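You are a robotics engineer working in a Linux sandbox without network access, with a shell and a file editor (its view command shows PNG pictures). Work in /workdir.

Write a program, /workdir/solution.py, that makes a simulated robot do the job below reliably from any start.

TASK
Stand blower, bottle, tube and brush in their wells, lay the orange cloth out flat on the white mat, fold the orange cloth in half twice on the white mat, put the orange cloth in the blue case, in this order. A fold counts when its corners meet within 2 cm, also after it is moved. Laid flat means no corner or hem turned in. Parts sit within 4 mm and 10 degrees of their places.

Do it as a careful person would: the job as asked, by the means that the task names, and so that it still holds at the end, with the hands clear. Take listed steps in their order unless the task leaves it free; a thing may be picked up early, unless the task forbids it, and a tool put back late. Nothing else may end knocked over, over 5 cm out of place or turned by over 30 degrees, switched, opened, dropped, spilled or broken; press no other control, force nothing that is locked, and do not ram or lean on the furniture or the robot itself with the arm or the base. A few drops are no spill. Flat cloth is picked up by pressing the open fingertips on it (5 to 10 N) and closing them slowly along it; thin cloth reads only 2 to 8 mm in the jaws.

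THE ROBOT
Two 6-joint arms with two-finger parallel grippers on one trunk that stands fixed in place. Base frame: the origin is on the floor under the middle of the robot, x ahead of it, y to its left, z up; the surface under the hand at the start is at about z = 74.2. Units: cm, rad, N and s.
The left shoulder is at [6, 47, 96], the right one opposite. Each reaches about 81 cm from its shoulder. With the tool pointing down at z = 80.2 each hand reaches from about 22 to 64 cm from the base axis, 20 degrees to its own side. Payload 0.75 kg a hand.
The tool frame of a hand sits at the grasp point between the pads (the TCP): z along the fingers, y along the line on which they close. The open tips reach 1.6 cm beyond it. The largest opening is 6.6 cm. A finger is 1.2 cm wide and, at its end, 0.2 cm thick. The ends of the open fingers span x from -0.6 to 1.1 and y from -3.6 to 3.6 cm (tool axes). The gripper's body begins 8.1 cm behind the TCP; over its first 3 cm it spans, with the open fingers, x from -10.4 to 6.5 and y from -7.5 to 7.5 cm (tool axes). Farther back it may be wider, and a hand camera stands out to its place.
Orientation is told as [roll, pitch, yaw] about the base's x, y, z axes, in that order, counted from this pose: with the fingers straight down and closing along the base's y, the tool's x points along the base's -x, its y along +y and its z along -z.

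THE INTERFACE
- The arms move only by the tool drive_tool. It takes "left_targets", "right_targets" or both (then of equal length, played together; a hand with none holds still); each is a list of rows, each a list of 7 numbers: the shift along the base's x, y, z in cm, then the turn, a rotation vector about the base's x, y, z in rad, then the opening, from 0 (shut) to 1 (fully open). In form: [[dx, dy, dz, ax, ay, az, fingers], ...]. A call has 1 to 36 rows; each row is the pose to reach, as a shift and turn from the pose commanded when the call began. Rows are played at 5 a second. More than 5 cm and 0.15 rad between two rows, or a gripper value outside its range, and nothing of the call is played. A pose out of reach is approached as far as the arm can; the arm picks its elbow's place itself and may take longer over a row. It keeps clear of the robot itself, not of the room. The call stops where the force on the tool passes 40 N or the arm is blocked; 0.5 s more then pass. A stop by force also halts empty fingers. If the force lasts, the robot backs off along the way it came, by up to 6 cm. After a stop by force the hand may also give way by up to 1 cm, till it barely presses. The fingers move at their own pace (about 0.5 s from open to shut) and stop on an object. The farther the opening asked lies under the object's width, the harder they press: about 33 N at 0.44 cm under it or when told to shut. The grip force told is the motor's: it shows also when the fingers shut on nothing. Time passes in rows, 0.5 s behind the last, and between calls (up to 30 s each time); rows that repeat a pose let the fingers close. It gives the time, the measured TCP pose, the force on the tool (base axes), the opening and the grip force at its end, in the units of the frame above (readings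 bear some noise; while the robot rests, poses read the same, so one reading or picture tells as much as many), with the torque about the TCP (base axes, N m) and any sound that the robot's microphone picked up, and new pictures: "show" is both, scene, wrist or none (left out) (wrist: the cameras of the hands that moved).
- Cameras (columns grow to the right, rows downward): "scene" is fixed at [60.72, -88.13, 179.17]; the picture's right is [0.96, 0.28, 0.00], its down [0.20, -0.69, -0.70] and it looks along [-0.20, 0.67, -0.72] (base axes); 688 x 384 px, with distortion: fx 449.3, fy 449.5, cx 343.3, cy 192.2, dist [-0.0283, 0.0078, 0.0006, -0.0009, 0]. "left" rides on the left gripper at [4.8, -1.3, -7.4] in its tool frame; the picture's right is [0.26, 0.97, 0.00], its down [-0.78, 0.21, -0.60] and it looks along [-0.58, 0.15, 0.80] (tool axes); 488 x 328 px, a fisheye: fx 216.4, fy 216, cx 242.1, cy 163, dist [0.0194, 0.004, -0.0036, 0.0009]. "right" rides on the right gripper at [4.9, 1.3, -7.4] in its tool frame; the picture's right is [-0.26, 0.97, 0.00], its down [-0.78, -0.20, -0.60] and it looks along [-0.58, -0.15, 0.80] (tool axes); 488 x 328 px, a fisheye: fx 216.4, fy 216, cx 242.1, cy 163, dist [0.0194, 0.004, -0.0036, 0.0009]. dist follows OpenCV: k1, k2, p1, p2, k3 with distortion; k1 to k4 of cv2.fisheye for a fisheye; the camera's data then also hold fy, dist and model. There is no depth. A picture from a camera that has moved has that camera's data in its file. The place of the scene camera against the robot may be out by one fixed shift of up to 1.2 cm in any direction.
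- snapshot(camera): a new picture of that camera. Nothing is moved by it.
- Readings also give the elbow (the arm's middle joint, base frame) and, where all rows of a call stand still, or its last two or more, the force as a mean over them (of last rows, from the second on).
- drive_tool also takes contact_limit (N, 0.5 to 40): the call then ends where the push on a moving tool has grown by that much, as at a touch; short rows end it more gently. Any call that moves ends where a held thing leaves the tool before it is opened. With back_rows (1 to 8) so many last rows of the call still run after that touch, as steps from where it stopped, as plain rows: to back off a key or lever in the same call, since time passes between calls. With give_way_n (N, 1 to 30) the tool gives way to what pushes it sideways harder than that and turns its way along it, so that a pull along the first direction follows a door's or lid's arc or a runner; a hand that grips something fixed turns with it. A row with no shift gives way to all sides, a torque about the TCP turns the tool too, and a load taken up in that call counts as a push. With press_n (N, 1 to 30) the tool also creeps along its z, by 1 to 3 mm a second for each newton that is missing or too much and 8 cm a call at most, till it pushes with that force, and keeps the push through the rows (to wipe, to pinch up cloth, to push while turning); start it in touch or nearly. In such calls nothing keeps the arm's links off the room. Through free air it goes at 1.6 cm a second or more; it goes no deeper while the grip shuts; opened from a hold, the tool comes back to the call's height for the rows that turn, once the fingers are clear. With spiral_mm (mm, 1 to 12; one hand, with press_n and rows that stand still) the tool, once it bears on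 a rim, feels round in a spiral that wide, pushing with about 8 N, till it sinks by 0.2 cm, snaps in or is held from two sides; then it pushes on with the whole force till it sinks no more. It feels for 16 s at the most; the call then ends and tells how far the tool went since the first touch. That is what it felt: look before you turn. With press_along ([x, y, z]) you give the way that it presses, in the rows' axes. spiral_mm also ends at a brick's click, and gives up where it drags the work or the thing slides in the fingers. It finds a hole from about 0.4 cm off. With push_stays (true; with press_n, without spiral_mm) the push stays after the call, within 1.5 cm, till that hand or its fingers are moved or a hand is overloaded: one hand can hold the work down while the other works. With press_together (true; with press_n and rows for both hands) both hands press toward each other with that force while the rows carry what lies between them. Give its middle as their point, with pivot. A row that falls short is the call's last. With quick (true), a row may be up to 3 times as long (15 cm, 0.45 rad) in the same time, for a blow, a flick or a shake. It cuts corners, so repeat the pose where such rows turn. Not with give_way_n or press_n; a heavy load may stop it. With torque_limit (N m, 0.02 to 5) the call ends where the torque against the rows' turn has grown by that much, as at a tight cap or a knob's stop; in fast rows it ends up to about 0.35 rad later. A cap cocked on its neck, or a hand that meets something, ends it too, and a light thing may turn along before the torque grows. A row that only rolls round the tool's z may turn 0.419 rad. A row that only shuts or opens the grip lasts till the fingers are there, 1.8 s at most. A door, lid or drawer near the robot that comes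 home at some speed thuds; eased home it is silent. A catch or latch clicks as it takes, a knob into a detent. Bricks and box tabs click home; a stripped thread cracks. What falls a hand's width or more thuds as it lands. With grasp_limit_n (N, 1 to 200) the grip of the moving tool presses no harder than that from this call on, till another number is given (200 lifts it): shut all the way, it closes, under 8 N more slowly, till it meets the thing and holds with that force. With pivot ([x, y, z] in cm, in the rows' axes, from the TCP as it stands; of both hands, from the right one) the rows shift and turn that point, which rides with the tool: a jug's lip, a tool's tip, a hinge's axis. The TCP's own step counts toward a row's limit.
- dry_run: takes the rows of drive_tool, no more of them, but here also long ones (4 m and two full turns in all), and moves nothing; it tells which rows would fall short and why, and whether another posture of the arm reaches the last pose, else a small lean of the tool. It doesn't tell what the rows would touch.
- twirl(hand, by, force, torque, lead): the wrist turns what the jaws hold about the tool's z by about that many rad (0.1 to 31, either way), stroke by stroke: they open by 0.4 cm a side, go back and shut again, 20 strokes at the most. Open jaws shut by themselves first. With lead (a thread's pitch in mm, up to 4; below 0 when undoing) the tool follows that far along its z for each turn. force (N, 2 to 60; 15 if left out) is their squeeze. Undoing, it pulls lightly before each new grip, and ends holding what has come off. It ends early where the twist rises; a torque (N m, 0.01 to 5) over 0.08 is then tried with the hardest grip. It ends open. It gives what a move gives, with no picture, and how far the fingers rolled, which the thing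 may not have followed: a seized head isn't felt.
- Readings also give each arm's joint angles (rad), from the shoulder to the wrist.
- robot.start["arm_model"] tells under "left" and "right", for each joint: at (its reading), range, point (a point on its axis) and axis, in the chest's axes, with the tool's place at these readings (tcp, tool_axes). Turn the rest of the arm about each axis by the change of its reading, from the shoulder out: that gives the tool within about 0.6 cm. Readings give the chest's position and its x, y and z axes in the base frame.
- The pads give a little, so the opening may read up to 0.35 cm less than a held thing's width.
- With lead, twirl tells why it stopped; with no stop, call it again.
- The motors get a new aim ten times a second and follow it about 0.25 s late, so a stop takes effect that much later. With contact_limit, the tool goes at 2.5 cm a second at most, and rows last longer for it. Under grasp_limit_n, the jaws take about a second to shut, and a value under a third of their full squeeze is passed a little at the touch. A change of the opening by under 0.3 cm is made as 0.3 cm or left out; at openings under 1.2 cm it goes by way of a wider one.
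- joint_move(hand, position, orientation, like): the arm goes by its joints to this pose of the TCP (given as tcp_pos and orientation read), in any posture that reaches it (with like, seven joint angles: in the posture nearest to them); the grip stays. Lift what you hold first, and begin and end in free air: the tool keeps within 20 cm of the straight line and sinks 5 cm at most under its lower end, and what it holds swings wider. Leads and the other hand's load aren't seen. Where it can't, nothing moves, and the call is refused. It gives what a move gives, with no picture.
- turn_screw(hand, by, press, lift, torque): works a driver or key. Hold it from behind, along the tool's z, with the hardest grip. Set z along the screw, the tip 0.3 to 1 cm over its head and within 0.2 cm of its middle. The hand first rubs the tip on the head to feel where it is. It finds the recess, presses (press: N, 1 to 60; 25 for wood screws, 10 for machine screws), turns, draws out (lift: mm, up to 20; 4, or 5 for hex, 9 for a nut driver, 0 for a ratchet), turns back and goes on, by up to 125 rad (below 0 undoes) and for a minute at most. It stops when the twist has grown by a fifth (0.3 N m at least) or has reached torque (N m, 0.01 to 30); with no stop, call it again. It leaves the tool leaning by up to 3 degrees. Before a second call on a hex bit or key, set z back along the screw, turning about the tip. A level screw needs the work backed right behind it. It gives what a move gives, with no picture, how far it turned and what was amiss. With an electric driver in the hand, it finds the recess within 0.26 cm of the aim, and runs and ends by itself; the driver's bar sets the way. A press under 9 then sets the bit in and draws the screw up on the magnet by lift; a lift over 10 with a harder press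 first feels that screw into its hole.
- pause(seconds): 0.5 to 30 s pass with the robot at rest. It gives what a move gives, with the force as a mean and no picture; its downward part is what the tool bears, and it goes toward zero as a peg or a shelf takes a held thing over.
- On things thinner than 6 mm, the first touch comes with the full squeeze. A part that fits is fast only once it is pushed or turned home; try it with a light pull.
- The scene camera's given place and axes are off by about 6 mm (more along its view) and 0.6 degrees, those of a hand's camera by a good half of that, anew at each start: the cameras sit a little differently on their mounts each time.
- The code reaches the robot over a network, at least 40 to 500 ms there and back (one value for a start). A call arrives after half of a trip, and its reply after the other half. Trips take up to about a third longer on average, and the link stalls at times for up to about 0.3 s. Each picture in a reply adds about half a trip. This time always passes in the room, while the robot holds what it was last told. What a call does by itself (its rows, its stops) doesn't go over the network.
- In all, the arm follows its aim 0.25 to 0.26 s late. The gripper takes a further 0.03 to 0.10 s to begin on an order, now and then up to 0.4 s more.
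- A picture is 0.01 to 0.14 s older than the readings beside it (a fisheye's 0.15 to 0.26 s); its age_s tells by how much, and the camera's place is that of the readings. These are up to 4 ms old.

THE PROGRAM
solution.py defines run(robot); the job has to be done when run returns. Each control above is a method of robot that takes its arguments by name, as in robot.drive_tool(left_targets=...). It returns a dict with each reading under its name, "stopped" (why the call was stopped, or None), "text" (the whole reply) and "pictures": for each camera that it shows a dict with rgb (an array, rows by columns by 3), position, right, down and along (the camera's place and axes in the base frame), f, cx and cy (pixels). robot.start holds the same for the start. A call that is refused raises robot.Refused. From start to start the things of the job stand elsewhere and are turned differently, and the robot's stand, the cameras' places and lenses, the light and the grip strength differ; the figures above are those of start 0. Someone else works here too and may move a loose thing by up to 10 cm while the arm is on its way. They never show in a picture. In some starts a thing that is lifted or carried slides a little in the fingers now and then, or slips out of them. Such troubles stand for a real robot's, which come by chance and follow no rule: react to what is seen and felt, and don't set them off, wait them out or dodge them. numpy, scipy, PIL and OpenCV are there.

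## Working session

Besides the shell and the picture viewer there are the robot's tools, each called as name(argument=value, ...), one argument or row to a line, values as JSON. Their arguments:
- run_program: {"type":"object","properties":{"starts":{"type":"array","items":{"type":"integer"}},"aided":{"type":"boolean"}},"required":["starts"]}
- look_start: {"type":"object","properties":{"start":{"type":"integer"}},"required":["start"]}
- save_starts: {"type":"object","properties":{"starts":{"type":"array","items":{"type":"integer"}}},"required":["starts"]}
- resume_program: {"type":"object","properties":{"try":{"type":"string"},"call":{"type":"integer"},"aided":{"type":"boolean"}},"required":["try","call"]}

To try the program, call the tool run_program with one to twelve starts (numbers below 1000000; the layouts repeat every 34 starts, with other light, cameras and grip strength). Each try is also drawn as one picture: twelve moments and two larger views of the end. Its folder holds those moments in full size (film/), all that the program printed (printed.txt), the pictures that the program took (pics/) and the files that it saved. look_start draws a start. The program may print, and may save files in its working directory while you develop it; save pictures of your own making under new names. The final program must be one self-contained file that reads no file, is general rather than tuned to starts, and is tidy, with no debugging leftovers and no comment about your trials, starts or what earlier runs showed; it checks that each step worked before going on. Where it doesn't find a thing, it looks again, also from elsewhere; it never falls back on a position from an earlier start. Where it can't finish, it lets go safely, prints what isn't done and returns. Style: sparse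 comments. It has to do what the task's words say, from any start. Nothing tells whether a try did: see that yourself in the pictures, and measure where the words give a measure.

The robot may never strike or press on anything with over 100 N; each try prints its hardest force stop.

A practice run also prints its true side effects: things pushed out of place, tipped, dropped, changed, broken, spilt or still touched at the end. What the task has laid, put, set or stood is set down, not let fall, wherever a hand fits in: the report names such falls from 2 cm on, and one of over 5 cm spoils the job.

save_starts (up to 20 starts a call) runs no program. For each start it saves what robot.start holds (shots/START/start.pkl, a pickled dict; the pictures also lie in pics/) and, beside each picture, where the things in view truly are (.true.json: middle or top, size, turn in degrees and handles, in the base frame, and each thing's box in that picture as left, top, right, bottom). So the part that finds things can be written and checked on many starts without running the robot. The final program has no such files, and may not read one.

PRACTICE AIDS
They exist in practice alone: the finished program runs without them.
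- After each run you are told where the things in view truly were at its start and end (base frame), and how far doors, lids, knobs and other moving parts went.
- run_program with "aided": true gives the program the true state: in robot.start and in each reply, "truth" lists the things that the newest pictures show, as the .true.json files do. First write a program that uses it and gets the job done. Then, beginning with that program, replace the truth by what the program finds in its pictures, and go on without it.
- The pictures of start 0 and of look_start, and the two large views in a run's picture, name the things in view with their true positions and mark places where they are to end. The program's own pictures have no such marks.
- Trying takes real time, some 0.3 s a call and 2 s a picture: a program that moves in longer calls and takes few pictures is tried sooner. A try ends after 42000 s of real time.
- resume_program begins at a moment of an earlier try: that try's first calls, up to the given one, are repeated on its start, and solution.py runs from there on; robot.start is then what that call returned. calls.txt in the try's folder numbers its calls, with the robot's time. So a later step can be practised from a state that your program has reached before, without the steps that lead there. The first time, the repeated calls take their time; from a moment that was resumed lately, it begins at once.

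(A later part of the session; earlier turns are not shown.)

```bash
cd /workdir && cat src/b_survey.py src/c_things.py
```

```text
# ---------------------------------------------------------------- getting to know the workplace

class Cell(Rig):
    """The robot in its workplace, with everything measured against the mat."""

    def __init__(self, robot):
        super().__init__(robot)
        self.mat = None

    def home(self, arm):
        p = arm.shoulder + np.array([25.0, -9.0 * arm.side, 6.0])
        return p, attitude(bearing(p - arm.shoulder))

    def park(self, *arms):
        routes = {}
        for arm in arms:
            p, R = arm.pose
            routes[arm] = [(at_height(p, max(p[2], 92.0)), R), self.home(arm)]
        self.move(routes, step=3.5)

    def radial(self, arm, p, tilt=0.0, roll=0.0):
        return np.asarray(p, float), attitude(bearing(p - arm.shoulder), tilt, roll)

    def find_mat(self):
        start = self.robot.start
        views = [self.scene(start)] + [arm.view(start) for arm in self.arms]
        for lean in (0.0, 0.3, None):
            self.mat = Mat.find(views)
            if self.mat:
                return
            if lean is None:
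                raise Trouble("the white mat is not to be seen")
            for arm in self.arms:
                self.go(arm, (self.home(arm)[0] + 6 * UP, attitude(-arm.side * (0.9 - 2 * lean), lean)))
                views.append(self.look(arm))
            views.append(self.scene())

    def calibration_views(self, arm, plan):
        views = []
        for reach, turn, z, tilt, roll in plan:
            yaw = bearing(self.mat.centre - arm.shoulder) + arm.side * turn
            pose = at_height(arm.shoulder + reach * heading(yaw), z), attitude(yaw, tilt, arm.side * roll)
            try:
                self.go(arm, pose, step=3.5, rest=2)
            except OutOfReach:
                continue
            views.append(self.look(arm))
        return views

    def calibrate(self):
        self.find_mat()
        plans = ([(32, 0.0, 101, 0.05, 0.0), (40, 0.45, 101, -0.25, -1.1), (50, 0.35, 99, 0.0, -1.0), (50, 0.0, 100, -0.3, 0.0),
                  (47, -0.2, 96, 0.0, 0.9), (40, -0.15, 94, 0.4, 0.6), (46, 0.0, 108, 0.35, -0.4)],
                 [(36, 0.2, 104, 0.0, -0.4), (52, 0.1, 97, -0.2, -0.5), (44, -0.1, 99, 0.1, 0.5), (36, -0.1, 96, 0.2, 0.2)])
        self.park(*self.arms)
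        for arm in self.arms:
            views = []
            for plan in plans:
                views += self.calibration_views(arm, plan)
                if views and arm.calibrate(views, self.mat) < 0.45:
                    break
            else:
                raise Trouble(f"the {arm.name} camera does not make out the mat")
            if arm is self.left:
                self.mat = Mat(self.mat.centre[:2] - arm.errors[6:8], self.mat.yaw)
                arm.errors[6:8] = 0
                arm.calibrate(views, self.mat)
            self.park(arm)
        self.calibrate_scene()

    def calibrate_scene(self):
        given = self.scene()
        prior = np.r_[[1.5] * 3, [0.015] * 3]
        x = np.zeros(6)

        def moved(x):
            return given.placed(given.p + x[:3], rot(x[3:]) @ given.R)

        for reach in (14, 6, 3):
            points, pixels, normal = self.mat.edges_in(moved(x), reach)
            x = optimize.least_squares(
                lambda x: np.r_[((moved(x).project(points) - pixels) * normal).sum(1), 0.5 * x / prior],
                x, x_scale=prior, loss="soft_l1", f_scale=reach / 8).x
        view = moved(x)
        self.scene_pose = view.p, view.R
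        whites = self.mat.white_in(view)
        if len(whites) > 20:
            self.scene_white = np.median(whites, 0)


# ---------------------------------------------------------------- the items and the case

def axes_about(axis):
    x = unit(np.cross(axis, [0.6, 0.8, 0.01] if abs(axis[2]) > 0.7 else UP))
    return np.array([x, np.cross(axis, x), axis]).T


class Item:
    """A round thing, told by its coloured parts with their radii at some heights. The first part named is its mark."""

    def __init__(self, name, parts, hold, squeeze):
        self.name, self.hold, self.squeeze = name, hold, squeeze
        self.mark = parts[0][0], np.mean([h for h, _ in parts[0][1]])
        self.parts = sorted(parts, key=lambda part: part[1][0][0])
        self.heights, self.radii = np.vstack([outline for _, outline in self.parts]).T
        self.top, self.width = self.heights[-1], 2 * self.radii.max()
        self.foot, self.axis = None, UP

    @property
    def upright(self):
        return self.axis[2] > 0.9

    def radius(self, h):
        return np.interp(h, self.heights, self.radii, left=-1, right=-1)

    def colour(self, h):
        index = np.searchsorted([outline[-1][0] for _, outline in self.parts[:-1]], h)
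        return np.array([colour for colour, _ in self.parts])[index]

    def spheres(self):
        h = np.linspace(0.5, self.top - 0.4, 11)
        return np.c_[self.foot + np.outer(h, self.axis), self.radius(h)]

    def shown(self, points, eye):
        """The colour that the eye meets towards each point, -1 where it misses; in the item's own axes."""
        march = points[:, None] + unit(points - eye)[:, None] * np.arange(-9, 6, 0.04)[:, None]
        inside = norm(march[..., :2]) < self.radius(march[..., 2])
        return np.where(inside.any(1), self.colour(march[np.arange(len(points)), inside.argmax(1), 2]), -1)

    def outline(self, eye):
        """Points where a colour ends as the eye sees it, the way out of that colour, and the colour."""
        h = np.tile(np.arange(0.15, self.top - 0.1, 0.3), 2)
        r, slope = self.radius(h), (self.radius(h + 0.04) - self.radius(h - 0.04)) / 0.08
        cosine = (r + slope * (eye[2] - h)) / norm(eye[:2])
        angle = bearing(eye) + np.repeat([1, -1], len(h) // 2) * np.arccos(np.clip(cosine, -1, 1))
        radial = np.c_[np.cos(angle), np.sin(angle), 0 * h]
        points, outward = [r[:, None] * radial + np.outer(h, UP)], [unit(radial - np.outer(slope, UP))]
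        for h, r in sorted(set(zip(self.heights, self.radii))):
            angle = np.arange(0, 2 * np.pi, 0.3 / r)
            radial = np.c_[np.cos(angle), np.sin(angle), 0 * angle]
            ring = r * radial + h * UP
            out = unit(np.cross(np.cross(UP, radial), ring - eye))
            points, outward = points + [ring, ring], outward + [out, -out]
        points, outward = np.vstack(points), np.vstack(outward)
        inner, outer = self.shown(points - 0.04 * outward, eye), self.shown(points + 0.04 * outward, eye)
        keep = (inner >= 0) & (inner != outer) & ((inner != WHITE) | (outer < 0))
        return points[keep], outward[keep], inner[keep]

    def guess(self, view, mat, level, axes):
        """The foot and axis at which the picture's colours suit the item best, or None."""
        like = np.nan_to_num(likeness(view.colours()))
        colour, height = self.mark
        rise = height if axes[0][2] > 0.9 else self.width / 2 + 0.8 * self.radius(height)
        marks = view.on_plane(np.argwhere(like[..., colour] > 0.6)[:, ::-1], level + rise)
        marks = marks[mat.on_table(marks)]
        if len(marks) < 6:
            return None
        marks = marks[np.unique(np.round(marks / 0.3), axis=0, return_index=True)[1]]
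        best = (0.3, None)
        for axis in axes:
            side = unit(np.cross(axis, marks - view.p))[:, None]
            front = np.cross(axis, side)
            feet, scores = marks - height * axis - self.radius(height) * front[:, 0], []
            for colour, outline in self.parts:
                h = np.linspace(outline[0][0], outline[-1][0], 6)[1:-1]
                middle, r = feet[:, None] + np.outer(h, axis), self.radius(h)[:, None]
                inner, *flanks = (np.nan_to_num(sample(like[..., colour], view.project(middle + shift))).mean(1)
                                  for shift in (r * front, (r + 0.6) * side, -(r + 0.6) * side))
                if colour != WHITE:
                    scores.append(inner * (1 - 0.45 * np.sum(flanks, 0)) + 0.05)
            score = np.exp(np.log(scores).mean(0))
            if score.max() > best[0]:
                best = score.max(), (feet[score.argmax()], axis)
        return best[1]

    def match(self, views, foot, axis, freedom, reaches=(7, 3, 1.5), squash=np.eye(3)):
        """Fits the outline within the freedom given as rows of (shift, turn); gives the shares found, foot and axis."""
        axes, pivot = squash @ axes_about(axis), foot + self.hold * axis

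        def pose(x):
            step = x @ freedom
            R = rot(step[3:]) @ axes
            return pivot + step[:3] - self.hold * R[:, 2], R

        def misses(x):
            p, R = pose(x)
            return [((view.project(p + points @ R.T) - pixels) * normal).sum(1) for view, points, pixels, normal, _ in found]

        x = np.zeros(len(freedom))
        for reach in reaches:
            (p, R), found = pose(x), []
            for view in views:
                points, outward, colours = self.outline(np.linalg.solve(R, view.p - p))
                seen, pixels, normal = view.edges(p + points @ R.T, outward @ R.T, colours, reach)
                weight = np.where(colours == WHITE, 0.3, 1.0)
                found.append((view, points[seen], pixels[seen], normal[seen], weight[seen] / weight.sum()))
            x = optimize.least_squares(lambda x: np.concatenate(misses(x) + [0.5 * x]), x, loss="cauchy", f_scale=reach / 4).x
        p, R = pose(x)
        return np.array([part[-1] @ (np.abs(miss) < 1) for part, miss in zip(found, misses(x))]), p, R[:, 2]

    def find(self, views, mat, ground, fallen=False):
        """Looks for the item all over the pictures, with fallen also on its side; keeps its place if it is made out."""
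        standing = [UP], 0.0, 2 * np.eye(6)[:2]
        lying = [heading(a) for a in np.arange(0, 2 * np.pi, 0.13)], self.width / 2, np.diag([2, 2, 0.2, 0.05, 0.05, 0.3])
        kinds = itertools.product((standing, lying), (MAT_Z, Case.FOAM)) if fallen else [(standing, MAT_Z)]
        best = (0.0, None)
        for ((axes, rise, freedom), level), view in itertools.product(kinds, views):
            guess = self.guess(view, mat, level, axes)
            if guess:
                z = ground(self, guess[0] + 0.4 * self.top * guess[1])
                if abs(z - level) < 1:
                    shares, *place = self.match(views, at_height(guess[0], z + rise), guess[1], freedom)
                    if shares.max() > 0.3 and shares.sum() > best[0]:
                        best = shares.sum(), place
        self.share = best[0]  #D
        if best[1]:
            self.foot, self.axis = best[1]
        return bool(best[1])


class Case:
    """The case, in axes whose origin is the middle of its big compartment and whose x points to the wells."""

    FLOOR, FOAM, RIM = 74.4, 76.63, 77.0
    HALF, END = 11.2, 17.7
    WELLS = {"blower": (14.6, 8.04, 2.32), "bottle": (14.6, 1.86, 1.82), "tube": (14.6, -3.63, 1.33), "brush": (14.6, -8.62, 0.93)}

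    def __init__(self, x, y, yaw):
        self.place, self.yaw = np.array([x, y, yaw]), yaw
        self.centre, self.R = np.array([x, y, 0.0]), rot(UP * yaw)

    def point(self, x, y, z):
        return self.centre + self.R @ np.array([x, y, z], float)

    def local(self, points):
        return (np.asarray(points) - self.centre) @ self.R

    def well(self, item):
        return self.point(*self.WELLS[item.name][:2], self.FLOOR)

    def gap(self, points):
        """How far points lie outside the case, seen from above."""
        x, y, _ = np.moveaxis(self.local(points), -1, 0)
        return np.maximum(np.maximum(-x, np.abs(y)) - self.HALF, x - self.END) - 0.3

    def spheres(self):
        """Balls along the tops of the walls."""
        along, across = np.arange(-self.HALF, self.END, 0.8), np.arange(-self.HALF, self.HALF, 0.8)
        walls = [(x, y) for x in along for y in (-self.HALF, self.HALF)] + [(x, y) for y in across for x in (-self.HALF, self.HALF, self.END)]
        return np.array([[*self.point(x, y, self.RIM - 0.3), 0.3] for x, y in walls])

    @classmethod
    def guess(cls, view, mat):
        grid = Grid(mat.point(0, -25), (36, 42), 0.4)
        like = np.nan_to_num(likeness(grid.draw(view, view.colours(), cls.FOAM))).astype(np.float32)
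        blue, dark, table = like[..., BLUE], like[..., BLACK], like[..., GREEN] + like[..., WHITE]
        offsets = at_height(Grid((0, 0), 24, 0.4).xy, 0)
        best = (120.0, None)
        for yaw in mat.yaw + np.radians(np.arange(-45, 46, 2.5)):
            trial = cls(0, 0, yaw)
            gap, strip = trial.gap(offsets), trial.local(offsets)[..., 0] > cls.HALF
            masks = (gap < 0) & ~strip, (gap < 0) & strip, (gap > 0) & (gap < 3)
            score = 0.16 * sum(cv2.filter2D(seen, -1, mask.astype(np.float32), borderType=cv2.BORDER_CONSTANT)
                               for seen, mask in zip((blue - table, 0.7 * dark - table, 0.5 * table - 0.4 * blue), masks))
            if score.max() > best[0]:
                best = score.max(), cls(*grid.xy[np.unravel_index(score.argmax(), score.shape)], yaw)
        return best[1]

    def matched(self, view, names):
        """Fits the foam's edges and then the rims of the named wells; gives the share of the best rim and the case."""
        t = np.linspace(0.05, 0.95, 24)[:, None]
        corners = np.array([(self.HALF + 0.3, -self.HALF), (self.END, -self.HALF), (self.END, self.HALF), (self.HALF + 0.3, self.HALF)])
        sides = at_height(np.roll(corners, -1, 0) - corners, 0)
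        foam = np.vstack([at_height(corner, 76.8) + t * side for corner, side in zip(corners, sides)])
        foam_out = np.repeat(np.cross(unit(sides), UP), len(t), 0)
        circle = np.array([heading(a) for a in np.linspace(0, 2 * np.pi, 40, endpoint=False)])
        rims = np.vstack([np.r_[x, y, self.FOAM] + r * circle for x, y, r in map(self.WELLS.get, names)])
        case, scale = self, view.f[0] / norm(self.point(self.END, 0, self.FOAM) - view.p)
        for reach, wells in ((round(scale), False), (round(0.5 * scale), False), (3, True), (1.5, True)):
            points, outward = (rims, np.tile(circle, (len(names), 1))) if wells else (foam, foam_out)
            world, tangents = case.centre + points @ case.R.T, np.cross(UP, outward @ case.R.T)
            outward = np.cross(tangents, view.p - world)
            seen, pixels, normal = view.edges(world, outward, None if wells else np.full(len(points), BLACK), reach)

            def misses(x, start=case):
                moved = Case(*start.place + x * [1, 1, 0.05])
                return np.r_[((view.project(moved.centre + points @ moved.R.T) - pixels) * normal).sum(1)[seen], x * [0.3, 0.3, 3 if wells else 0.3]]

            fit = optimize.least_squares(misses, np.zeros(3), loss="cauchy", f_scale=reach / 4)
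            case = Case(*case.place + fit.x * [1, 1, 0.05])
        seen[seen] = np.abs(fit.fun[:-3]) < 0.6
        return seen.reshape(len(names), -1).mean(1).max(), case


def kit():
    return [
        Item("blower", [(ORANGE, [(6.6, 0.8), (7.1, 0.8), (7.6, 0.42), (10.8, 0.2)]),
                        (BLACK, [(0, 1.85), (0.5, 2.08), (1.4, 2.22), (2.5, 2.23), (3.5, 2.17), (4.5, 2.0), (5.3, 1.72), (6, 1.32), (6.6, 0.8)])], 3.4, 4),
        Item("bottle", [(TEAL, [(3, 1.75), (5.8, 1.75)]), (WHITE, [(0, 1.62), (0.15, 1.75), (3, 1.75)]),
                        (WHITE, [(5.8, 1.75), (6.9, 1.75), (7.4, 1.4), (7.8, 0.96)]), (TEAL, [(7.8, 0.96), (8.95, 0.96)]),
                        (WHITE, [(8.95, 0.73), (10.2, 0.73)])], 5.4, 15),
        Item("tube", [(YELLOW, [(0, 1.1), (0.15, 1.24), (7.2, 1.25)]), (WHITE, [(7.2, 1.3), (8.35, 1.3)])], 5.4, 12),
        Item("brush", [(RED, [(0, 0.77), (5.9, 0.77)]), (WHITE, [(5.9, 0.68), (7.1, 0.65)]),
                       (BLACK, [(7.1, 0.6), (9.2, 0.82)])], 4.9, 12),
    ]
```

```bash
cd /workdir && sed -n 338,368p src/a_core.py; cat src/d_items.py
```

```text
        return np.array(self.rig.reading[self.name + "_joint angles"])[JOINTS]

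    @property
    def opening(self):
        return self.rig.reading[self.name + "_opening"]

    @property
    def pose(self):
        return self.forward(self.q)[:2]

    @property
    def tip(self):
        p, R = self.pose
        return p + R @ TIP

    @property
    def slope(self):
        return self.pose[1][2, 1]

    @property
    def force(self):
        return np.array(self.rig.reading[self.name + "_contact_force"])

    def forward(self, q, errors=None):
        """TCP, tool axes, and the points and axes of the joints."""
        e = self.errors if errors is None else errors
        R = rot([e[9], e[10], 0])
        t = self.shoulder - R @ self.shoulder + e[6:9]
        points, axes = np.empty((6, 3)), np.empty((6, 3))
        for i in range(6):
            if i in (2, 3):


# ---------------------------------------------------------------- handling the items

PAD = np.array([0.26, 0.0, 0.6])
HAND_CORNERS = np.array([*itertools.product((-10.4, 6.5), (-7.5, 7.5), (-8.1, -20)), (7.5, 0, -6.5)])


class Lost(Trouble):
    """A thing is no longer where it was seen or held."""


def hand_gap(pose, opening, balls):
    """How near the hand comes to balls given as rows of (x, y, z, radius)."""
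    x, y, z = ((balls[:, :3] - pose[0]) @ pose[1]).T
    back, out = TIP[2] - z, np.abs(y) - opening / 2
    finger = np.max([np.abs(x - 0.26) - 0.5 - 0.3 * np.clip(back, 0, 6), -out, 0.9 * (out - 0.3 - 0.45 * np.maximum(back, 0)), -back], 0)
    body = np.max([x - 6.5, -10.4 - x, np.abs(y) - 7.5, z + 8.1], 0)
    camera = norm(np.c_[x - 5.2, y / 1.5, z + 8.5]) - 3
    return np.min(np.min([finger, body, camera], 0) - balls[:, 3], initial=9.0)


class ItemHands(Cell):
    """Finds the items, brings them over to the right hand by way of the mat and stands them in their wells."""

    def __init__(self, robot):
        super().__init__(robot)
        self.items, self.packed = kit(), []
        self.case = None
        self.heap = np.zeros((0, 4))
        self.held = None

    # -- looking

    def take_turn(self, arm):
        other = self.left if arm is self.right else self.right
        if norm(other.pose[0] - self.home(other)[0]) > 3:
            self.park(other)

    def rise(self, arm, z=89.0):
        p, R = arm.pose
        if p[2] < z - 0.5:
            self.go(arm, (at_height(p, z), R))

    def viewpoint(self, arm, target, height, swing=0.0, back=0.25):
        """A pose from which the target shows well clear of the fingers, or None."""
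        yaw = bearing(target - arm.shoulder) + swing
        for back in np.arange(back, 1.6, 0.1):
            R = attitude(yaw, max(np.arctan(back) - 0.42, -0.15))
            pose = at_height(target - back * height * heading(yaw), TABLE_Z + height) - R @ arm.mount[0], R
            if arm.reaches(pose) and self.room(pose) > 1:
                return pose
        return None

    def look_at(self, arm, target, height=27.0, swing=0.0):
        pose = self.viewpoint(arm, target, height, swing)
        if pose is None:
            return None
        self.take_turn(arm)
        self.rise(arm)
        self.go(arm, pose, grip=1.0, step=3.5, rest=2)
        return self.look(arm)

    def lookouts(self, last=None):
        """Pictures of the place where a thing was last, then of the whole table."""
        places = [] if last is None else [(last, 27, 0.5), (last, 27, -0.5)]
        places += [(self.mat.point(x, y), 36, swing) for x, y, swing in (
            (12, 34, 0), (8, 24, 0.6), (12, 44, -0.6), (-10, 40, 0), (0, 0, 0), (0, -30, 0), (15, -15, 0.5), (-12, -48, 0))]
        for target, height, swing in places:
            view = self.look_at(min(self.arms, key=lambda arm: norm(target - arm.shoulder) + 14 * arm.side), target, height, swing)
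            if view:
                yield view

    def note_heap(self, view):
        grid = Grid(self.mat.point(0, 30), (24, 30), 1.0)
        cloth = ndimage.binary_opening(likeness(grid.draw(view, view.colours(), TABLE_Z + 2))[..., ORANGE] > 0.5, np.ones((4, 4)))
        if cloth.sum() > 60:
            xy = grid.xy[::2, ::2][cloth[::2, ::2]]
            self.heap = np.c_[at_height(xy, TABLE_Z + 2), np.ones(len(xy))]

    def ground(self, item, point):
        """The height of what the item rests on at this point."""
        if self.case.gap(point) > 0:
            return self.mat.ground(point)
        on_foam = self.case.local(point)[0] > Case.HALF and norm((point - self.case.well(item))[:2]) > 1.2
        return Case.FOAM if on_foam else Case.FLOOR

    def find(self, item, views, fallen=False):
        return item.find(views, self.mat, self.ground, fallen or not item.upright)

    def locate(self, item, fallen=False):
        """Finds the item, and on the way the others that stand about."""
        views = []
        for view in self.lookouts(item.foot):
            views = views[-1:] + [view]
            self.note_heap(view)
            found = [other for other in self.items if other not in self.packed and self.find(other, views, fallen and other is item)]
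            log("locate", item.name, [(o.name, o.foot, o.axis[2].round(1), round(o.share, 2)) for o in found])  #D
            if item in found and len(views) == 2:
                return
            fallen = fallen or (item.foot is not None and len(views) == 2)
        if fallen:
            raise Trouble(f"the {item.name} is nowhere to be seen")
        self.locate(item, True)

    def see_case(self, view):
        """Keeps the case's place if the picture shows it well enough."""
        free = [item.name for item in self.items if item not in self.packed] or list(Case.WELLS)
        for guess in (lambda: self.case, lambda: Case.guess(view, self.mat)):
            case = guess()
            if case:
                share, case = case.matched(view, free)
                log("  case", case.place, round(share, 2))  #D
                if share > 0.6:
                    self.case = case
                    for item in self.packed:
                        item.foot = case.well(item)
                    return True
        return False

    def locate_case(self):
        for height, swing in ((24, 0), (34, 0.6), (34, -0.6)):
            rough = self.case if self.case and not swing else Case.guess(self.scene(), self.mat)
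            target = rough.point(Case.END - 3, 0, 0) if rough else self.mat.point(5, -30)
            view = self.look_at(self.right, target, height, swing)
            if view and self.see_case(view):
                return
        raise Trouble("the case's wells are not to be seen")

    # -- planning

    def room(self, pose):
        """How far the hand's body keeps from the table, the case and the walls."""
        corners = pose[0] + HAND_CORNERS @ pose[1].T
        x, y = self.mat.local(corners).T
        below = np.where(self.case.gap(corners) < 5, Case.RIM - 1.5, TABLE_Z) if self.case else Case.RIM
        return min(FAR_WALL - x.max(), SIDE_WALL - y.max(), np.min(corners[:, 2] - below))

    def obstacles(self, but=None):
        return np.vstack([self.heap] + [item.spheres() for item in self.items if item is not but and item.foot is not None])

    @staticmethod
    def opening_for(item):
        return min(FULL_OPEN, item.width + 2.2)

    @staticmethod
    def grasp_pose(item, foot, yaw, tilt):
        R = attitude(yaw, tilt)
        return foot + item.hold * UP - R @ PAD, R

    @staticmethod
    def stand_off(item, pose):
        p, R = pose
        return p + (item.top - item.hold + 3) * UP - (3 + 5 * norm(R[:2, 2])) * np.cross(R[:, 1], UP), R

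    def clearance(self, pose, above, opening, balls):
        gaps = [hand_gap((pose[0] + s * (above[0] - pose[0]), pose[1]), opening, balls) for s in (0, 0.3, 0.6, 1)]
        return min(*gaps, self.room(pose) - 1)

    def approach(self, arm, item, foot, tilts, opening, margin=0.0):
        """The clearest (yaw, tilt) at which the hand can hold the item standing at foot, or None."""
        balls, radial, options = self.obstacles(item), bearing(foot - arm.shoulder), []
        for swing, tilt in itertools.product(np.linspace(-1.5, 1.5, 21), tilts):
            pose = self.grasp_pose(item, foot, radial + swing, tilt)
            if arm.reach(pose) < EASY_REACH + 0.8 - margin:
                above = self.stand_off(item, pose)
                gap = self.clearance(pose, above, opening, balls)
                if gap > 0.5 + 0.2 * margin:
                    cost = 2 * abs(tilt) + 0.2 * abs(swing) + 1.5 * max(0, 1.8 - gap) + 0.2 * max(0, arm.reach(pose) - 55)
                    options.append((cost, radial + swing, tilt, pose, above))
        for _, yaw, tilt, pose, above in sorted(options, key=lambda option: option[0]):
            if arm.reaches(pose, above):
                return yaw, tilt
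        return None

    def mat_places(self, item, cost):
        """Places on the mat, the least crowded and costly first."""
        balls = self.obstacles(item)

        def crowding(foot):
            return max(0, 15 - np.min(norm((balls[:, :3] - foot)[:, :2]), initial=15)) + max(0, 8 - self.case.gap(foot))

        places = [self.mat.point(x, y) for x in np.arange(-16.5, 17, 1.5) for y in np.arange(-16.5, 17, 1.5)]
        return sorted(places, key=lambda foot: crowding(foot) + cost(foot))

    def free_place(self, arm, item, tilt, start, aside=False):
        """A place on the mat with the hand's yaw there: out of the way, or where the right hand can take the item."""
        def cost(foot):
            own = arm.reach(self.grasp_pose(item, foot, bearing(foot - arm.shoulder), tilt))
            right = 0 if aside else norm((foot - self.right.shoulder)[:2])
            return max(0, own - 55) + max(0, right - 53) + 0.2 * norm(foot - self.mat.point(-6, 14 if aside else -4))

        for foot in self.mat_places(item, cost)[:400:2]:
            way = self.approach(arm, item, foot, [tilt], self.opening_for(item), 1.0)
            if way and arm.passes(start, self.grasp_pose(item, foot + 3 * UP, *way)):
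                return foot, way[0]
        raise Trouble(f"there is no room on the mat for the {item.name}")

    def way_to_well(self, item):
        """How the right hand takes the item so that it can also stand it in its well, or None."""
        for margin, tilt in itertools.product((1.5, 0.5), np.arange(0, 0.75, 0.1)):
            way = self.approach(self.right, item, item.foot, [tilt], self.opening_for(item))
            if way and self.approach(self.right, item, self.case.well(item), [tilt], item.width + 0.9, margin):
                return way
        return None

    # -- holding

    def close_on(self, arm, item):
        width = 2 * item.radius(item.hold)
        self.fingers({arm: min(1.0, (width + 0.5) / FULL_OPEN)})
        self.fingers({arm: 0.0}, rows=1, grasp_limit_n=item.squeeze)
        self.fingers({arm: 0.0}, rows=1)
        p, R = arm.pose
        foot, axis = (item.foot - p) @ R, item.axis @ R
        self.held = foot * [1, 0, 1], unit(axis * [1, 0, 1])
        log("  closed", arm.opening, self.reading[arm.name + "_grasp_force"], foot, axis)  #D
        self.check_grip(arm, item)

    def check_grip(self, arm, item):
        if arm.opening < item.radius(item.hold):
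            p, R = arm.pose
            item.foot = at_height(p + R @ self.held[0], TABLE_Z)
            raise Lost(f"the {item.name} is not in the hand")

    def inspect(self, arm, item):
        """Sees whether the item has slid or swung in the fingers; gives the picture."""
        self.check_grip(arm, item)
        view = self.look(arm)
        p, R = view.tool
        foot, axis, zero = p + R @ self.held[0], R @ self.held[1], np.zeros(3)
        slide, side = np.r_[axis, zero], np.r_[0.04 * R[:, 1], zero]
        swing = [np.r_[0.15 * np.cross(axis, R[:, 1]), zero], np.r_[zero, 0.08 * R[:, 1]]]
        squash = np.eye(3) - np.outer(R[:, 1], R[:, 1]) * np.clip(1 - (view.opening + 0.36) / item.width, 0, 0.3)
        fits = [item.match([view], foot, axis, np.array(freedom), reaches, squash) for freedom, reaches in (
            ([0.1 * slide, side], (3, 1.5)), ([0.8 * slide, side], (16, 8, 3, 1.5)), ([0.8 * slide, side, *swing], (16, 8, 3, 1.5)))]
        best = np.argmax([fit[0][0] - handicap for fit, handicap in zip(fits, (0, 0.1, 0.2))])
        log("  held", view.opening, np.array([f[0][0] for f in fits]), best, (fits[2][1] - foot) @ R, (fits[2][2] - axis) @ R, tr(self, item, foot))  #D
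        if best and fits[best][0][0] > 0.35:
            self.held = (fits[best][1] - p) @ R, fits[best][2] @ R
        return view

    def pick(self, arm, item, pose_for, above):
        """Takes the item at the pose that pose_for gives for it, coming from above."""
        self.take_turn(arm)
        self.rise(arm)
        self.go(arm, (at_height(above[0], max(above[0][2], 89)), above[1]), above, grip=1.0, step=3, rest=2)
        view, foot, axis = self.look(arm), item.foot, item.axis
        if not self.find(item, [view]) or norm(item.foot - foot) + 3 * norm(item.axis - axis) > 1.2:
            raise Lost(f"the {item.name} is not where it was")
        log("  before", item.foot - foot, round(item.share, 2), tr(self, item, item.foot))  #D
        p, R = pose_for(item)
        self.fingers({arm: self.opening_for(item) / FULL_OPEN}, rows=1)
        if self.go(arm, (p + 3 * UP, R), (p + 1.2 * UP, R), step=1.5, contact_limit=14):
            raise Lost(f"something is in the way to the {item.name}")
        shares, foot, _ = item.match([self.look(arm)], item.foot, item.axis, 0.3 * np.eye(6)[:2])
        log("  around", foot - item.foot, shares, tr(self, item, foot), arm.pose[0] - p)  #D
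        if shares[0] < 0.15:
            raise Lost(f"the {item.name} is not between the fingers")
        item.foot = foot
        self.lower(arm, pose_for(item), (0.7, 0.3, 0))
        self.close_on(arm, item)

    def pick_standing(self, arm, item, yaw, tilt):
        def pose_for(item):
            return self.grasp_pose(item, item.foot, yaw, tilt)

        self.pick(arm, item, pose_for, self.stand_off(item, pose_for(item)))

    def holding_pose(self, foot, yaw):
        """The pose at which the held item stands upright with its foot there."""
        in_hand, axis = self.held
        R = attitude(yaw, np.arctan2(-axis[0], -axis[2]))
        return foot - R @ in_hand, R

    def foot_in(self, pose):
        return pose[0] + pose[1] @ self.held[0]

    def carry(self, arm, item, goal, lowest):
        """Takes the item to above a pose, its foot at lowest or as much higher as what is in the way needs."""
        start, balls = arm.pose, self.obstacles(item)
        for z in np.arange(lowest, TABLE_Z + 15, 1.5):
            ends = [(p + (z - self.foot_in((p, R))[2]) * UP, R) for p, R in (start, goal)]
            poses = arm.sweep(*ends, np.linspace(0.08, 0.92, 22))
            feet = np.array([self.foot_in(pose) for pose in poses])
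            beside = norm(feet[:, None, :2] - balls[:, :2]) - (item.width / 2 if item.upright else item.top)
            if (np.min(np.maximum(beside, z - balls[:, 2]) - balls[:, 3], initial=9) > 1.5
                    and np.all(feet[:, 2] > np.where(self.case.gap(feet) < item.width, Case.RIM, MAT_Z) + 1.5)
                    and min(hand_gap(pose, arm.opening, balls) for pose in poses) > 1.2):
                break
        log("  carry at", z, self.foot_in(goal))  #D
        self.go(arm, ends[0], step=1.5)
        self.inspect(arm, item)
        self.go(arm, ends[1], step=2, rest=2)

    def let_go(self, arm, item, opening):
        self.fingers({arm: min(1.0, (arm.opening + 0.7) / FULL_OPEN)}, rows=1)
        self.fingers({arm: min(1.0, opening / FULL_OPEN)}, rows=1, grasp_limit_n=200)
        self.held, (p, R) = None, arm.pose
        self.go(arm, (p + 2.5 * UP, R), self.stand_off(item, (p, R)), step=1.5)

    def set_down(self, arm, item, foot, yaw):
        self.carry(arm, item, self.holding_pose(foot, yaw), MAT_Z + 2)
        self.inspect(arm, item)
        self.lower(arm, self.holding_pose(foot, yaw), (1.1, 0.6))
        self.go(arm, self.holding_pose(foot - 0.2 * UP, yaw), step=0.3, contact_limit=9)
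        log("  set", self.foot_in(arm.pose) - foot, arm.force, tr(self, item, foot))  #D
        item.foot, item.axis = at_height(self.foot_in(arm.pose), MAT_Z), UP
        self.let_go(arm, item, self.opening_for(item))

    def put_back(self, arm, item):
        tilt = np.arctan2(-self.held[1][0], -self.held[1][2])
        self.set_down(arm, item, *self.free_place(arm, item, tilt, arm.pose))

    # -- the wells

    def insert(self, item):
        """Stands the held item in its well; gives whether it went in."""
        arm = self.right
        for _ in range(6):
            well = self.case.well(item)
            way = self.approach(arm, item, well, [np.arctan2(-self.held[1][0], -self.held[1][2])], item.width + 0.9)
            if not way:
                break
            yaw = way[0]
            self.carry(arm, item, self.holding_pose(well + heading(yaw), yaw), Case.RIM + 3)
            if not self.see_case(self.inspect(arm, item)):
                self.go(arm, (arm.pose[0] + 8 * UP, arm.pose[1]), rest=2)
                self.see_case(self.inspect(arm, item))
                continue
            if norm(self.case.well(item) - well) > 1.0:
                continue
            well = self.case.well(item)
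            rim = at_height(well, Case.FOAM)
            self.lower(arm, self.holding_pose(rim, yaw), (2.0, 1.2, 0.7, 0.35))
            log("  over", self.foot_in(arm.pose) - rim, tr(self, item, self.foot_in(arm.pose)), arm.force)  #D
            stopped = self.go(arm, self.holding_pose(rim - 1.1 * UP, yaw), step=0.3, contact_limit=9)
            log("  in", bool(stopped), self.foot_in(arm.pose) - rim, arm.force)  #D
            if self.foot_in(arm.pose)[2] > Case.FOAM - 0.6:
                reply = self.call("drive_tool", right_targets=[[0.0] * 7] * 3, press_n=6, press_along=[0, 0, -1], spiral_mm=4)
                log("  spiral", reply["text"].split("t:")[0][:200], reply["stopped"], self.foot_in(arm.pose) - rim, arm.force, reply["t"])  #D
            self.inspect(arm, item)
            if self.foot_in(arm.pose)[2] < Case.FOAM - 0.6:
                if self.foot_in(arm.pose)[2] > Case.FLOOR + 0.25:
                    self.go(arm, self.holding_pose(well - 0.1 * UP, yaw), step=0.5, contact_limit=10)
                log("  home", self.foot_in(arm.pose) - well, arm.force, tr(self, item, well))  #D
                item.foot, item.axis = well, UP
                self.let_go(arm, item, item.width + 0.9)
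                return True
        self.put_back(arm, item)
        return False

    def in_well(self, item):
        self.fingers({self.right: 1.0}, rows=1)
        view, well = self.look(self.right), self.case.well(item)
        shares, foot, _ = item.match([view], well, UP, 0.5 * np.eye(6)[:2])
        log("  in well", shares, foot - well, tr(self, item, well))  #D
        return shares[0] > 0.25 and norm(foot - well) < 0.6

    # -- fallen items

    def lying_pose(self, item, foot, axis, R):
        p = foot + item.hold * axis - R @ PAD
        lowest = (p + R @ TIP)[2] - 0.5 * abs(R[2, 0])
        return p + max(0, self.ground(item, p) + 0.15 - lowest) * UP, R

    def lying_grasp(self, arm, item, foot, axis, attitudes):
        """The first of these attitudes at which the hand can take the item lying there, or None."""
        balls = np.vstack([self.obstacles(item), self.case.spheres()])
        for R in attitudes:
            pose = self.lying_pose(item, foot, axis, R)
            above = pose[0] + 9 * UP, R
            if self.clearance(pose, above, item.width + 1.5, balls) > 0.2 and arm.reaches(pose, above):
                return R
        return None

    def pick_lying(self, arm, item, R):
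        def pose_for(item):
            return self.lying_pose(item, item.foot, item.axis, R)

        self.pick(arm, item, pose_for, (pose_for(item)[0] + 9 * UP, R))

    def stand_up(self, item):
        """A hand that leans over the item's top swings it upright; where none can, the item is first laid better."""
        def over_the_top(axis):
            return [attitude(bearing(axis), lean) for lean in (-0.72, -0.62, -0.52)]

        arms = sorted(self.arms, key=lambda arm: norm(item.foot - arm.shoulder))
        for arm in arms:
            R = self.lying_grasp(arm, item, item.foot, item.axis, over_the_top(item.axis))
            if R is not None:
                self.pick_lying(arm, item, R)
                return self.put_back(arm, item)
        leans = sorted(itertools.product(np.arange(-0.4, 0.66, 0.1), (0, 0.3, -0.3, 0.6, -0.6), (0, np.pi)),
                       key=lambda option: abs(option[0]) + 2 * abs(option[1]))
        for arm in arms:
            R = self.lying_grasp(arm, item, item.foot, item.axis, [attitude(bearing(item.axis) + skew + flip, lean) for lean, skew, flip in leans])
            if R is not None:
                return self.lay_better(arm, item, R, over_the_top)
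        raise Trouble(f"the fallen {item.name} is out of reach")

    def lay_better(self, arm, item, R, attitudes_for):
        along = np.cross(R[:, 1], UP) * np.sign(np.cross(R[:, 1], UP) @ item.axis)
        start = item.foot + item.hold * item.axis + 4 * UP, R
        for middle in self.mat_places(item, lambda place: 0.3 * norm(place - self.mat.point(-10, 7 * arm.side)))[:60]:
            for swing in (0, 0.5, -0.5, 1.0, -1.0, 1.4, -1.4, 1.9, -1.9):
                axis = heading(bearing(middle - arm.shoulder) + swing)
                foot = middle + item.width / 2 * UP - item.hold * axis
                goal = self.lying_pose(item, foot, axis, rot(UP * (bearing(axis) - bearing(along))) @ R)
                if (self.lying_grasp(arm, item, foot, axis, attitudes_for(axis)) is not None
                        and self.lying_grasp(arm, item, foot, axis, [goal[1]]) is not None and arm.passes(start, goal)):
                    self.pick_lying(arm, item, R)
                    self.carry(arm, item, goal, MAT_Z + item.width / 2 + 2)
                    self.lower(arm, goal, (1.0, 0.4, -0.1), contact_limit=10)
                    item.foot, item.axis = foot, axis
                    return self.let_go(arm, item, self.opening_for(item))
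        raise Trouble(f"there is no room on the mat for the fallen {item.name}")

    # -- the whole way of an item

    def fetch(self, item):
        """The left hand brings the item to the mat, or else sets aside what hems it in; gives whether it was the item."""
        others = [other for other in self.items if other not in self.packed and other.foot is not None and other.upright]
        for thing in sorted(others, key=lambda other: norm(other.foot - item.foot)):
            way = self.approach(self.left, thing, thing.foot, np.arange(0, 1.05, 0.1), self.opening_for(thing), 0.8)
            if way:
                start = self.grasp_pose(thing, thing.foot + 3 * UP, *way)
                foot, yaw = self.free_place(self.left, thing, way[1], start, thing is not item)
                log(thing.name, "left", way, foot, yaw)  #D
                self.pick_standing(self.left, thing, *way)
                self.set_down(self.left, thing, foot, yaw)
                return thing is item
        raise Trouble(f"the {item.name} is out of reach")

    def pack(self, item):
        seen = False
        for _ in range(14):
            try:
                if not seen:
                    self.locate(item)
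                seen = False
                if not item.upright:
                    self.stand_up(item)
                elif norm(item.foot - self.case.well(item)) < 1.2:
                    return self.packed.append(item)
                elif way := self.way_to_well(item):
                    log(item.name, "way", way, self.reading["t"])  #D
                    self.pick_standing(self.right, item, *way)
                    if self.insert(item) and self.in_well(item):
                        return self.packed.append(item)
                    self.locate_case()
                else:
                    seen = self.fetch(item)
            except Lost as lost:
                log("LOST", lost, self.reading["t"])  #D
                self.held = None
                self.fingers({arm: max(arm.grip, 0.5) for arm in self.arms}, grasp_limit_n=200)
        raise Trouble(f"the {item.name} is not in its well")
```

```bash
cd /workdir && cat src/e_outline.py src/f_cloth.py; cat e15.py notes.py
```

```text
# ---------------------------------------------------------------- seeing cloth

SIDE = 29.8


def warmth(rgb):
    return (rgb[..., 0] - rgb[..., 1]) / (rgb.sum(-1) + 20)


class Vertex:
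    """A place where the outline turns sharply; it may be a corner of the cloth or only the end of a fold."""

    def __init__(self, outline, index):
        self.index = index
        self.point = outline.at(index)
        self.ways, self.runs, lines, bends = [], [], [], []
        for sense in (1, -1):
            points = outline.at(index + sense * np.arange(3, 14))
            way = np.linalg.svd(points - points.mean(0))[2][0]
            way *= np.sign(way @ (points[-1] - points[0]))
            self.ways.append(way)
            lines.append(points.mean(0))
            bends.append(np.abs(cross(way, points - points.mean(0))).max())
            self.runs.append(outline.straight_run(index, sense))
        self.angle = np.arccos(np.clip(self.ways[0] @ self.ways[1], -1, 1))
        self.outward = -unit(self.ways[0] + self.ways[1])
        tip = lines[0] + self.ways[0] * cross(lines[1] - lines[0], self.ways[1]) / (cross(*self.ways) + 1e-6)
        self.blunt, self.bend = norm(tip - self.point), max(bends)
        self.score = np.exp(-((self.angle - np.pi / 2) / 0.3) ** 2 - (self.blunt / 0.8) ** 2 - (self.bend / 0.25) ** 2)


class Outline:
    """The outline of the cloth on the table, counterclockwise, as some pictures agree on it."""

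    STEP = 0.25

    def __init__(self, views, centre, z=MAT_Z + 0.1):
        self.views = views
        self.grid = Grid(centre, 42, 0.14)
        cloth, bare = np.zeros((2,) + self.grid.shape, bool)
        for view in views:
            rgb = self.grid.draw(view, view.colours(), z)
            warm = warmth(rgb) > 0.085
            cloth |= warm
            bare |= ~warm & (rgb.max(-1) > 45)
        mask = cv2.morphologyEx((cloth & ~bare).astype(np.uint8), cv2.MORPH_CLOSE, np.ones((3, 3)))
        contours = cv2.findContours(mask, cv2.RETR_EXTERNAL, cv2.CHAIN_APPROX_NONE)[0]
        self.area = max(map(cv2.contourArea, contours), default=0) * self.grid.step**2
        if self.area < 50:
            raise Lost("the cloth is not in sight")
        contour = max(contours, key=cv2.contourArea)
        self.mask = cv2.drawContours(np.zeros_like(mask), [contour], -1, 1, -1) > 0
        self.centre = at_height(self.grid.xy[self.mask].mean(0), MAT_Z)
        self.whole = np.sum(ndimage.binary_dilation(self.mask, iterations=2) & ~cloth & ~bare) < 25
        points = ndimage.gaussian_filter1d(self.grid.origin + self.grid.step * contour[:, 0, ::-1], 1.2, axis=0, mode="wrap")
        if cross(points, np.roll(points, -1, 0)).sum() < 0:
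            points = points[::-1]
        length = np.r_[0, np.cumsum(norm(np.diff(points, axis=0)))]
        self.points = at_height(np.c_[[np.interp(np.arange(0, length[-1], self.STEP), length, c) for c in points.T]].T, MAT_Z)
        ahead, behind = (unit(np.roll(self.points, shift, 0) - self.points) for shift in (-7, 7))
        sharpness = np.where(cross(ahead, behind) > 0, (ahead * behind).sum(1), -1)
        peaks = (sharpness > -0.8) & (sharpness == ndimage.maximum_filter1d(sharpness, 13, mode="wrap"))
        self.vertices = [Vertex(self, index) for index in np.flatnonzero(peaks)]

    def at(self, index):
        return self.points[index % len(self.points)]

    def straight_run(self, index, sense):
        """For how many steps from this point on the outline stays about straight."""
        points = self.at(index + sense * np.arange(int(SIDE / self.STEP) + 4))
        for count in range(8, len(points), 2):
            chord = points[count] - points[0]
            if np.abs(cross(unit(chord), points[:count] - points[0])).max() > 0.3 + 0.03 * norm(chord):
                break
        return count - 2

    def depth(self, points):
        """How far points lie inside the outline."""
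        contour = self.points[:, :2].astype(np.float32)
        return np.array([cv2.pointPolygonTest(contour, (float(x), float(y)), True) for x, y, _ in np.atleast_2d(points)])

    def box(self):
        """The corners of the tightest rectangle, counterclockwise."""
        corners = at_height(cv2.boxPoints(cv2.minAreaRect(self.points[:, :2].astype(np.float32))), MAT_Z)
        return corners if cross(corners[1] - corners[0], corners[2] - corners[1]) > 0 else corners[::-1]


# ---------------------------------------------------------------- handling cloth

HAND_BALLS = np.array([(-8, 0, -11, 2.5), (-4, 0, -11, 2.5), (4.5, 0, -9, 2.5), (0, 5, -10.5, 2.5), (0, -5, -10.5, 2.5),
                       (0, 0, -12, 3.5), (0, 0, -18, 4), (0, 0, -4.5, 2.5), (0, 0, -1, 1.5)])


def hands_gap(first, second):
    a, b = (p + HAND_BALLS[:, :3] @ R.T for p, R in (first, second))
    return np.min(norm(a[:, None] - b) - HAND_BALLS[:, 3] - HAND_BALLS[:, 3:])


class ClothHands(ItemHands):
    """Pinches the cloth, spreads it on the mat, folds it and draws it into the case."""

    press, squeeze = 4, 12

    def __init__(self, robot):
        super().__init__(robot)
        self.cloth_at = None

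    # -- looking

    def cloth_views(self, centre):
        poses = {arm: self.viewpoint(arm, centre, 30, 0, 0.65) for arm in self.arms if norm((centre - arm.shoulder)[:2]) < 76}
        if len(poses) == 2 and None not in poses.values() and hands_gap(*poses.values()) > 2:
            self.move({arm: [(at_height(arm.pose[0], max(arm.pose[0][2], 86)), arm.pose[1]), pose] for arm, pose in poses.items()},
                      dict.fromkeys(poses, 1.0), step=3.5, rest=2)
            return [self.look(arm) for arm in self.arms]
        arm = min(self.arms, key=lambda arm: norm(centre - arm.shoulder))
        return [view for swing in (0.6, -0.6) if (view := self.look_at(arm, centre, 31, swing))]

    def see_cloth(self):
        places = [self.cloth_at] + [self.mat.point(x, y) for x, y in ((-8, 35), (0, 0), (12, 35), (-5, -30))]
        for centre in [place for place in places if place is not None]:
            try:
                outline = Outline(self.cloth_views(centre), centre)
                if norm((outline.centre - centre)[:2]) > 9 or not outline.whole:
                    outline = Outline(self.cloth_views(outline.centre) + outline.views * (not outline.whole), outline.centre)
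            except Lost:
                continue
            self.cloth_at = outline.centre
            note(self, outline)  #D
            return outline
        raise Trouble("the cloth is nowhere to be seen")

    # -- pinching

    def bear_down(self, rows, **options):
        """Plays rows of (shift, opening) while the fingertips press on the table."""
        targets = {arm.name + "_targets": [[*map(float, shift), 0.0, 0.0, 0.0, float(grip)] for shift, grip in steps]
                   for arm, steps in rows.items()}
        self.call("drive_tool", **targets, press_n=self.press, press_along=[0, 0, -1], **options)
        for arm, steps in rows.items():
            arm.grip = steps[-1][1]

    def pinch_pose(self, arm, point, closing, lean=np.zeros(3)):
        pose = arm.level_hand(at_height(point, MAT_Z), closing, lean)
        if pose and self.room(pose) > 1 and arm.reaches(pose, (pose[0] + 5 * UP, pose[1])):
            return pose
        return None

    def touch_down(self, poses, width):
        """Presses the open fingertips, both bearing alike, on the table at these poses."""
        goals = {arm: p + R @ TIP for arm, (p, R) in poses.items()}
        tips, axes = dict(goals), {arm: R for arm, (_, R) in poses.items()}

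        def above(arm, height):
            return tips[arm] + height * UP - axes[arm] @ TIP, axes[arm]

        for arm in self.arms:
            if arm not in poses:
                self.take_turn(*poses)
        self.move({arm: [above(arm, 10.0)] for arm in poses}, dict.fromkeys(poses, width / FULL_OPEN), step=3)
        for attempt in range(3):
            self.move({arm: [above(arm, 2.5)] for arm in poses}, step=2)
            self.move({arm: [above(arm, 0.5)] for arm in poses}, step=1.2)
            for _ in range(5):
                before = {arm: arm.tip[2] for arm in poses}
                self.bear_down({arm: [(np.zeros(3), arm.grip)] * 4 for arm in poses})
                if all(before[arm] - arm.tip[2] < 0.04 or arm.force[2] > self.press + 1.5 for arm in poses):
                    break
            miss = {arm: arm.tip - at_height(goals[arm], arm.tip[2]) for arm in poses}
            log("  down", *[np.r_[miss[a][:2], slope(a), a.tip[2], a.force[2]] for a in poses])  #D
            if all(abs(arm.slope) < 0.011 and norm(miss[arm]) < 0.4 for arm in poses):
                return
            for arm in poses:
                tips[arm] = tips[arm] - 0.8 * miss[arm]
                axes[arm] = rot(0.8 * arm.slope * np.cross(UP, axes[arm][:, 1])) @ axes[arm]

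    def pinch(self, poses, width):
        self.touch_down(poses, width)
        self.bear_down({arm: [(np.zeros(3), arm.grip * s) for s in np.r_[np.linspace(1, 0, 7)[1:], 0]] for arm in poses},
                       grasp_limit_n=self.squeeze)
        log("  pinched", [(a.opening, self.reading[a.name + "_grasp_force"]) for a in poses], self.reading["t"], ct(self))  #D
        if any(arm.opening < 0.07 for arm in poses):
            self.bear_down({arm: [(np.zeros(3), s * width / FULL_OPEN) for s in (0.3, 0.6, 1, 1)] for arm in poses})
            self.move({arm: [(arm.pose[0] + 6 * UP, arm.pose[1])] for arm in poses})
            raise Lost("the cloth did not come between the fingers")

    def release(self, sweeps, leans=None):
        """Opens a little and smooths the pinched place down along each hand's sweep."""
        self.fingers(dict.fromkeys(sweeps, 0.3), grasp_limit_n=200)
        self.trace({arm: [(arm.tip + sweep + rise * UP, bearing(arm.pose[1][:, 1])) for rise in (0, 7)] for arm, sweep in sweeps.items()},
                   step=1.0, leans=leans)

    # -- spreading

    def corner_grips(self, arm, point, outward):
        """Ways to pinch a point, as (pose, closing), the closing first along the outward bearing."""
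        for skew, flip in itertools.product((0, 0.25, -0.25, 0.5, -0.5, 0.78, -0.78), (0, np.pi)):
            pose = self.pinch_pose(arm, point, outward + skew + flip)
            if pose:
                yield pose, outward + skew + flip

    @staticmethod
    def twist(arm, point, closing):
        return wrap(closing - np.pi / 2 - bearing(point - arm.shoulder))

    def drape(self, vertex):
        """The left hand hangs the cloth by one corner and draws it out across the mat."""
        arm, point = self.left, vertex.point - 3.2 * vertex.outward
        end = next((p for y in np.arange(-11, 10) if norm(((p := self.mat.point(-6, y)) - arm.shoulder)[:2]) < 66), self.mat.point(-6, 10))
        start = self.mat.point(-6, min(self.mat.local(end)[1] + 55, 47))
        turn = wrap(self.mat.yaw - np.pi / 2 - bearing(vertex.outward))
        swing = bearing(end - arm.shoulder) - bearing(point - arm.shoulder)
        for (pose, closing), turn in itertools.product(self.corner_grips(arm, point, bearing(vertex.outward)), (turn, turn - 2 * np.pi * np.sign(turn))):
            twists = self.twist(arm, point, closing) + np.array([0, turn - swing, turn - bearing(start - arm.shoulder) + bearing(point - arm.shoulder) - np.sign(turn) * min(abs(turn), 1.0)])
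            if np.abs(twists).max() < 2.7:
                break
        else:
            return False
        log("drape", self.mat.local(point), closing, turn, twists)  #D
        self.pinch({arm: pose}, 3.6)
        held_back = closing + turn - np.sign(turn) * min(abs(turn), 1.0)
        self.trace({arm: [(point + 12 * UP, closing), (start + 42 * UP, held_back)]}, step=2.5)
        way = unit(end - start)
        self.trace({arm: [(start + 4 * way + 36 * UP, held_back), (start + 22 * way + 25 * UP, closing + turn),
                          (end - 7 * way + 4 * UP, closing + turn), (end + 0.8 * UP, closing + turn)]})
        self.release({arm: 3 * way})
        self.cloth_at = end - 17 * way
        return True

    def lay_plan(self, outline, ends):
        """How both hands take two places, given as (point, outward bearing) for the left and the right; or None."""
        (a, _), (b, _) = ends
        turn = wrap(self.mat.yaw - np.pi / 2 - bearing(b - a))
        if abs(turn) > 1.75:
            return None
        options = []
        for arm, (point, outward) in zip(self.arms, ends):
            def strain(closing):
                twist, swung = self.twist(arm, point, closing), bearing(point - arm.shoulder)
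                return max(abs(twist), *(abs(twist + turn + swung - bearing(self.mat.point(x, 11 * arm.side) - arm.shoulder)) for x in (-20, 15)))

            options.append([grip for grip in self.corner_grips(arm, point, outward) if strain(grip[1]) < 2.6][:5])
        for left, right in sorted(itertools.product(*options), key=lambda pair: sum(abs(wrap(g[1] - e[1], np.pi)) for g, e in zip(pair, ends))):
            if hands_gap(left[0], right[0]) > 1.5:
                return {self.left: left, self.right: right}, turn, -np.sign(cross(b - a, outline.centre - a))
        return None

    def lay(self, grips, turn, way):
        """Hangs the cloth between both hands and lays it down while drawing it away from the robot (way 1) or towards it (-1)."""
        self.pinch({arm: pose for arm, (pose, _) in grips.items()}, 3.6)
        middle = np.array([-2.0, np.clip(-self.mat.centre[1], -2.5, 2.5)])
        apart = norm(self.left.tip - self.right.tip)

        def hold(x, z, half):
            return {arm: (self.mat.point(middle[0] + x, middle[1] + arm.side * half, z), closing + turn) for arm, (_, closing) in grips.items()}

        def along(*places, **options):
            return self.trace({arm: [place[arm] for place in places] for arm in self.arms}, **options)

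        start = -18.5
        if way < 0:
            start = next(x for x in np.arange(23, -20, -1) if all(norm((p - arm.shoulder)[:2]) < 72 for arm, (p, _) in hold(x, 0, 11).items()))
        half = 11.0
        along({arm: (arm.tip + 8 * UP, closing) for arm, (_, closing) in grips.items()}, hold(-4, 33, min(half, max(apart / 2, 9.5))))
        along(hold(start, 33, half))
        log("  hang", ct(self), self.left.force, self.right.force)  #D
        end = way * 11.4
        along(hold(start + way * 1.5, 26, half), hold(start + way * 9, 20, half), hold(end - way * 3, 3, half), hold(end, 0.8, half))
        self.release({arm: 2.2 * self.mat.R @ [way, arm.side, 0] for arm in self.arms})
        self.cloth_at = self.mat.point(*middle)

    def spread_once(self, outline, fresh):
        options = []
        if outline.area > 330:
            for a, b in itertools.permutations(outline.vertices, 2):
                apart = norm(a.point - b.point)
                if 18 < apart < SIDE + 1.5:
                    options.append(((a.score + 0.1) * (b.score + 0.1) * np.exp((apart - SIDE) / 10), a, b))
        for score, a, b in sorted(options, key=lambda option: -option[0]):
            plan = self.lay_plan(outline, [(v.point - 3.2 * v.outward, bearing(v.outward)) for v in (a, b)])
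            if plan:
                log("lay", outline.vertices.index(a), outline.vertices.index(b), score, plan[1:])  #D
                return self.lay(*plan)
        for vertex in sorted(outline.vertices, key=lambda v: -(v.score + 0.2) * norm(v.point - outline.centre) ** 2):
            if self.drape(vertex):
                return log("draped", outline.vertices.index(vertex))  #D
        raise Trouble("the cloth is out of reach")
def run(robot):
    def body(c):
        c.calibrate(); c.calibrated=1; c.locate_case()
        try:
            for it in c.items:
                c.pack(it); log('PACKED',it.name,c.reading['t'],c.ncalls)
        except Trouble as e:
            log('FAILED',traceback.format_exc()[-500:]); print('FAILED',e)
            if c.held: return
        c.park(*c.arms); checkpoint(c,'packed'); log('calls',c.ncalls)
        for k in range(3):
            try: c.spread_once(c.see_cloth(),k==0)
            except Lost as e: log('LOST',e)
        c.see_cloth()
    record(ClothHands,robot,body)
from lib import *
import sys
run=sys.argv[1]; ims=[]; cols=int(sys.argv[2]); starts=sys.argv[3:] or [d.split('start')[1] for d in sorted(glob.glob(f'runs/{run}_start*'))]
for s in starts:
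    f=f'runs/{run}_start{s}/notes.pkl'
    if not os.path.exists(f): continue
    N=load(f)
    row=[draw_note(n,0,380,25,label=f'{s}/{i}') for i,n in enumerate(N)]
    ims+=row+[row[0]*0]*(-len(row)%cols)
sheet(ims,'v/a.png',cols)
```

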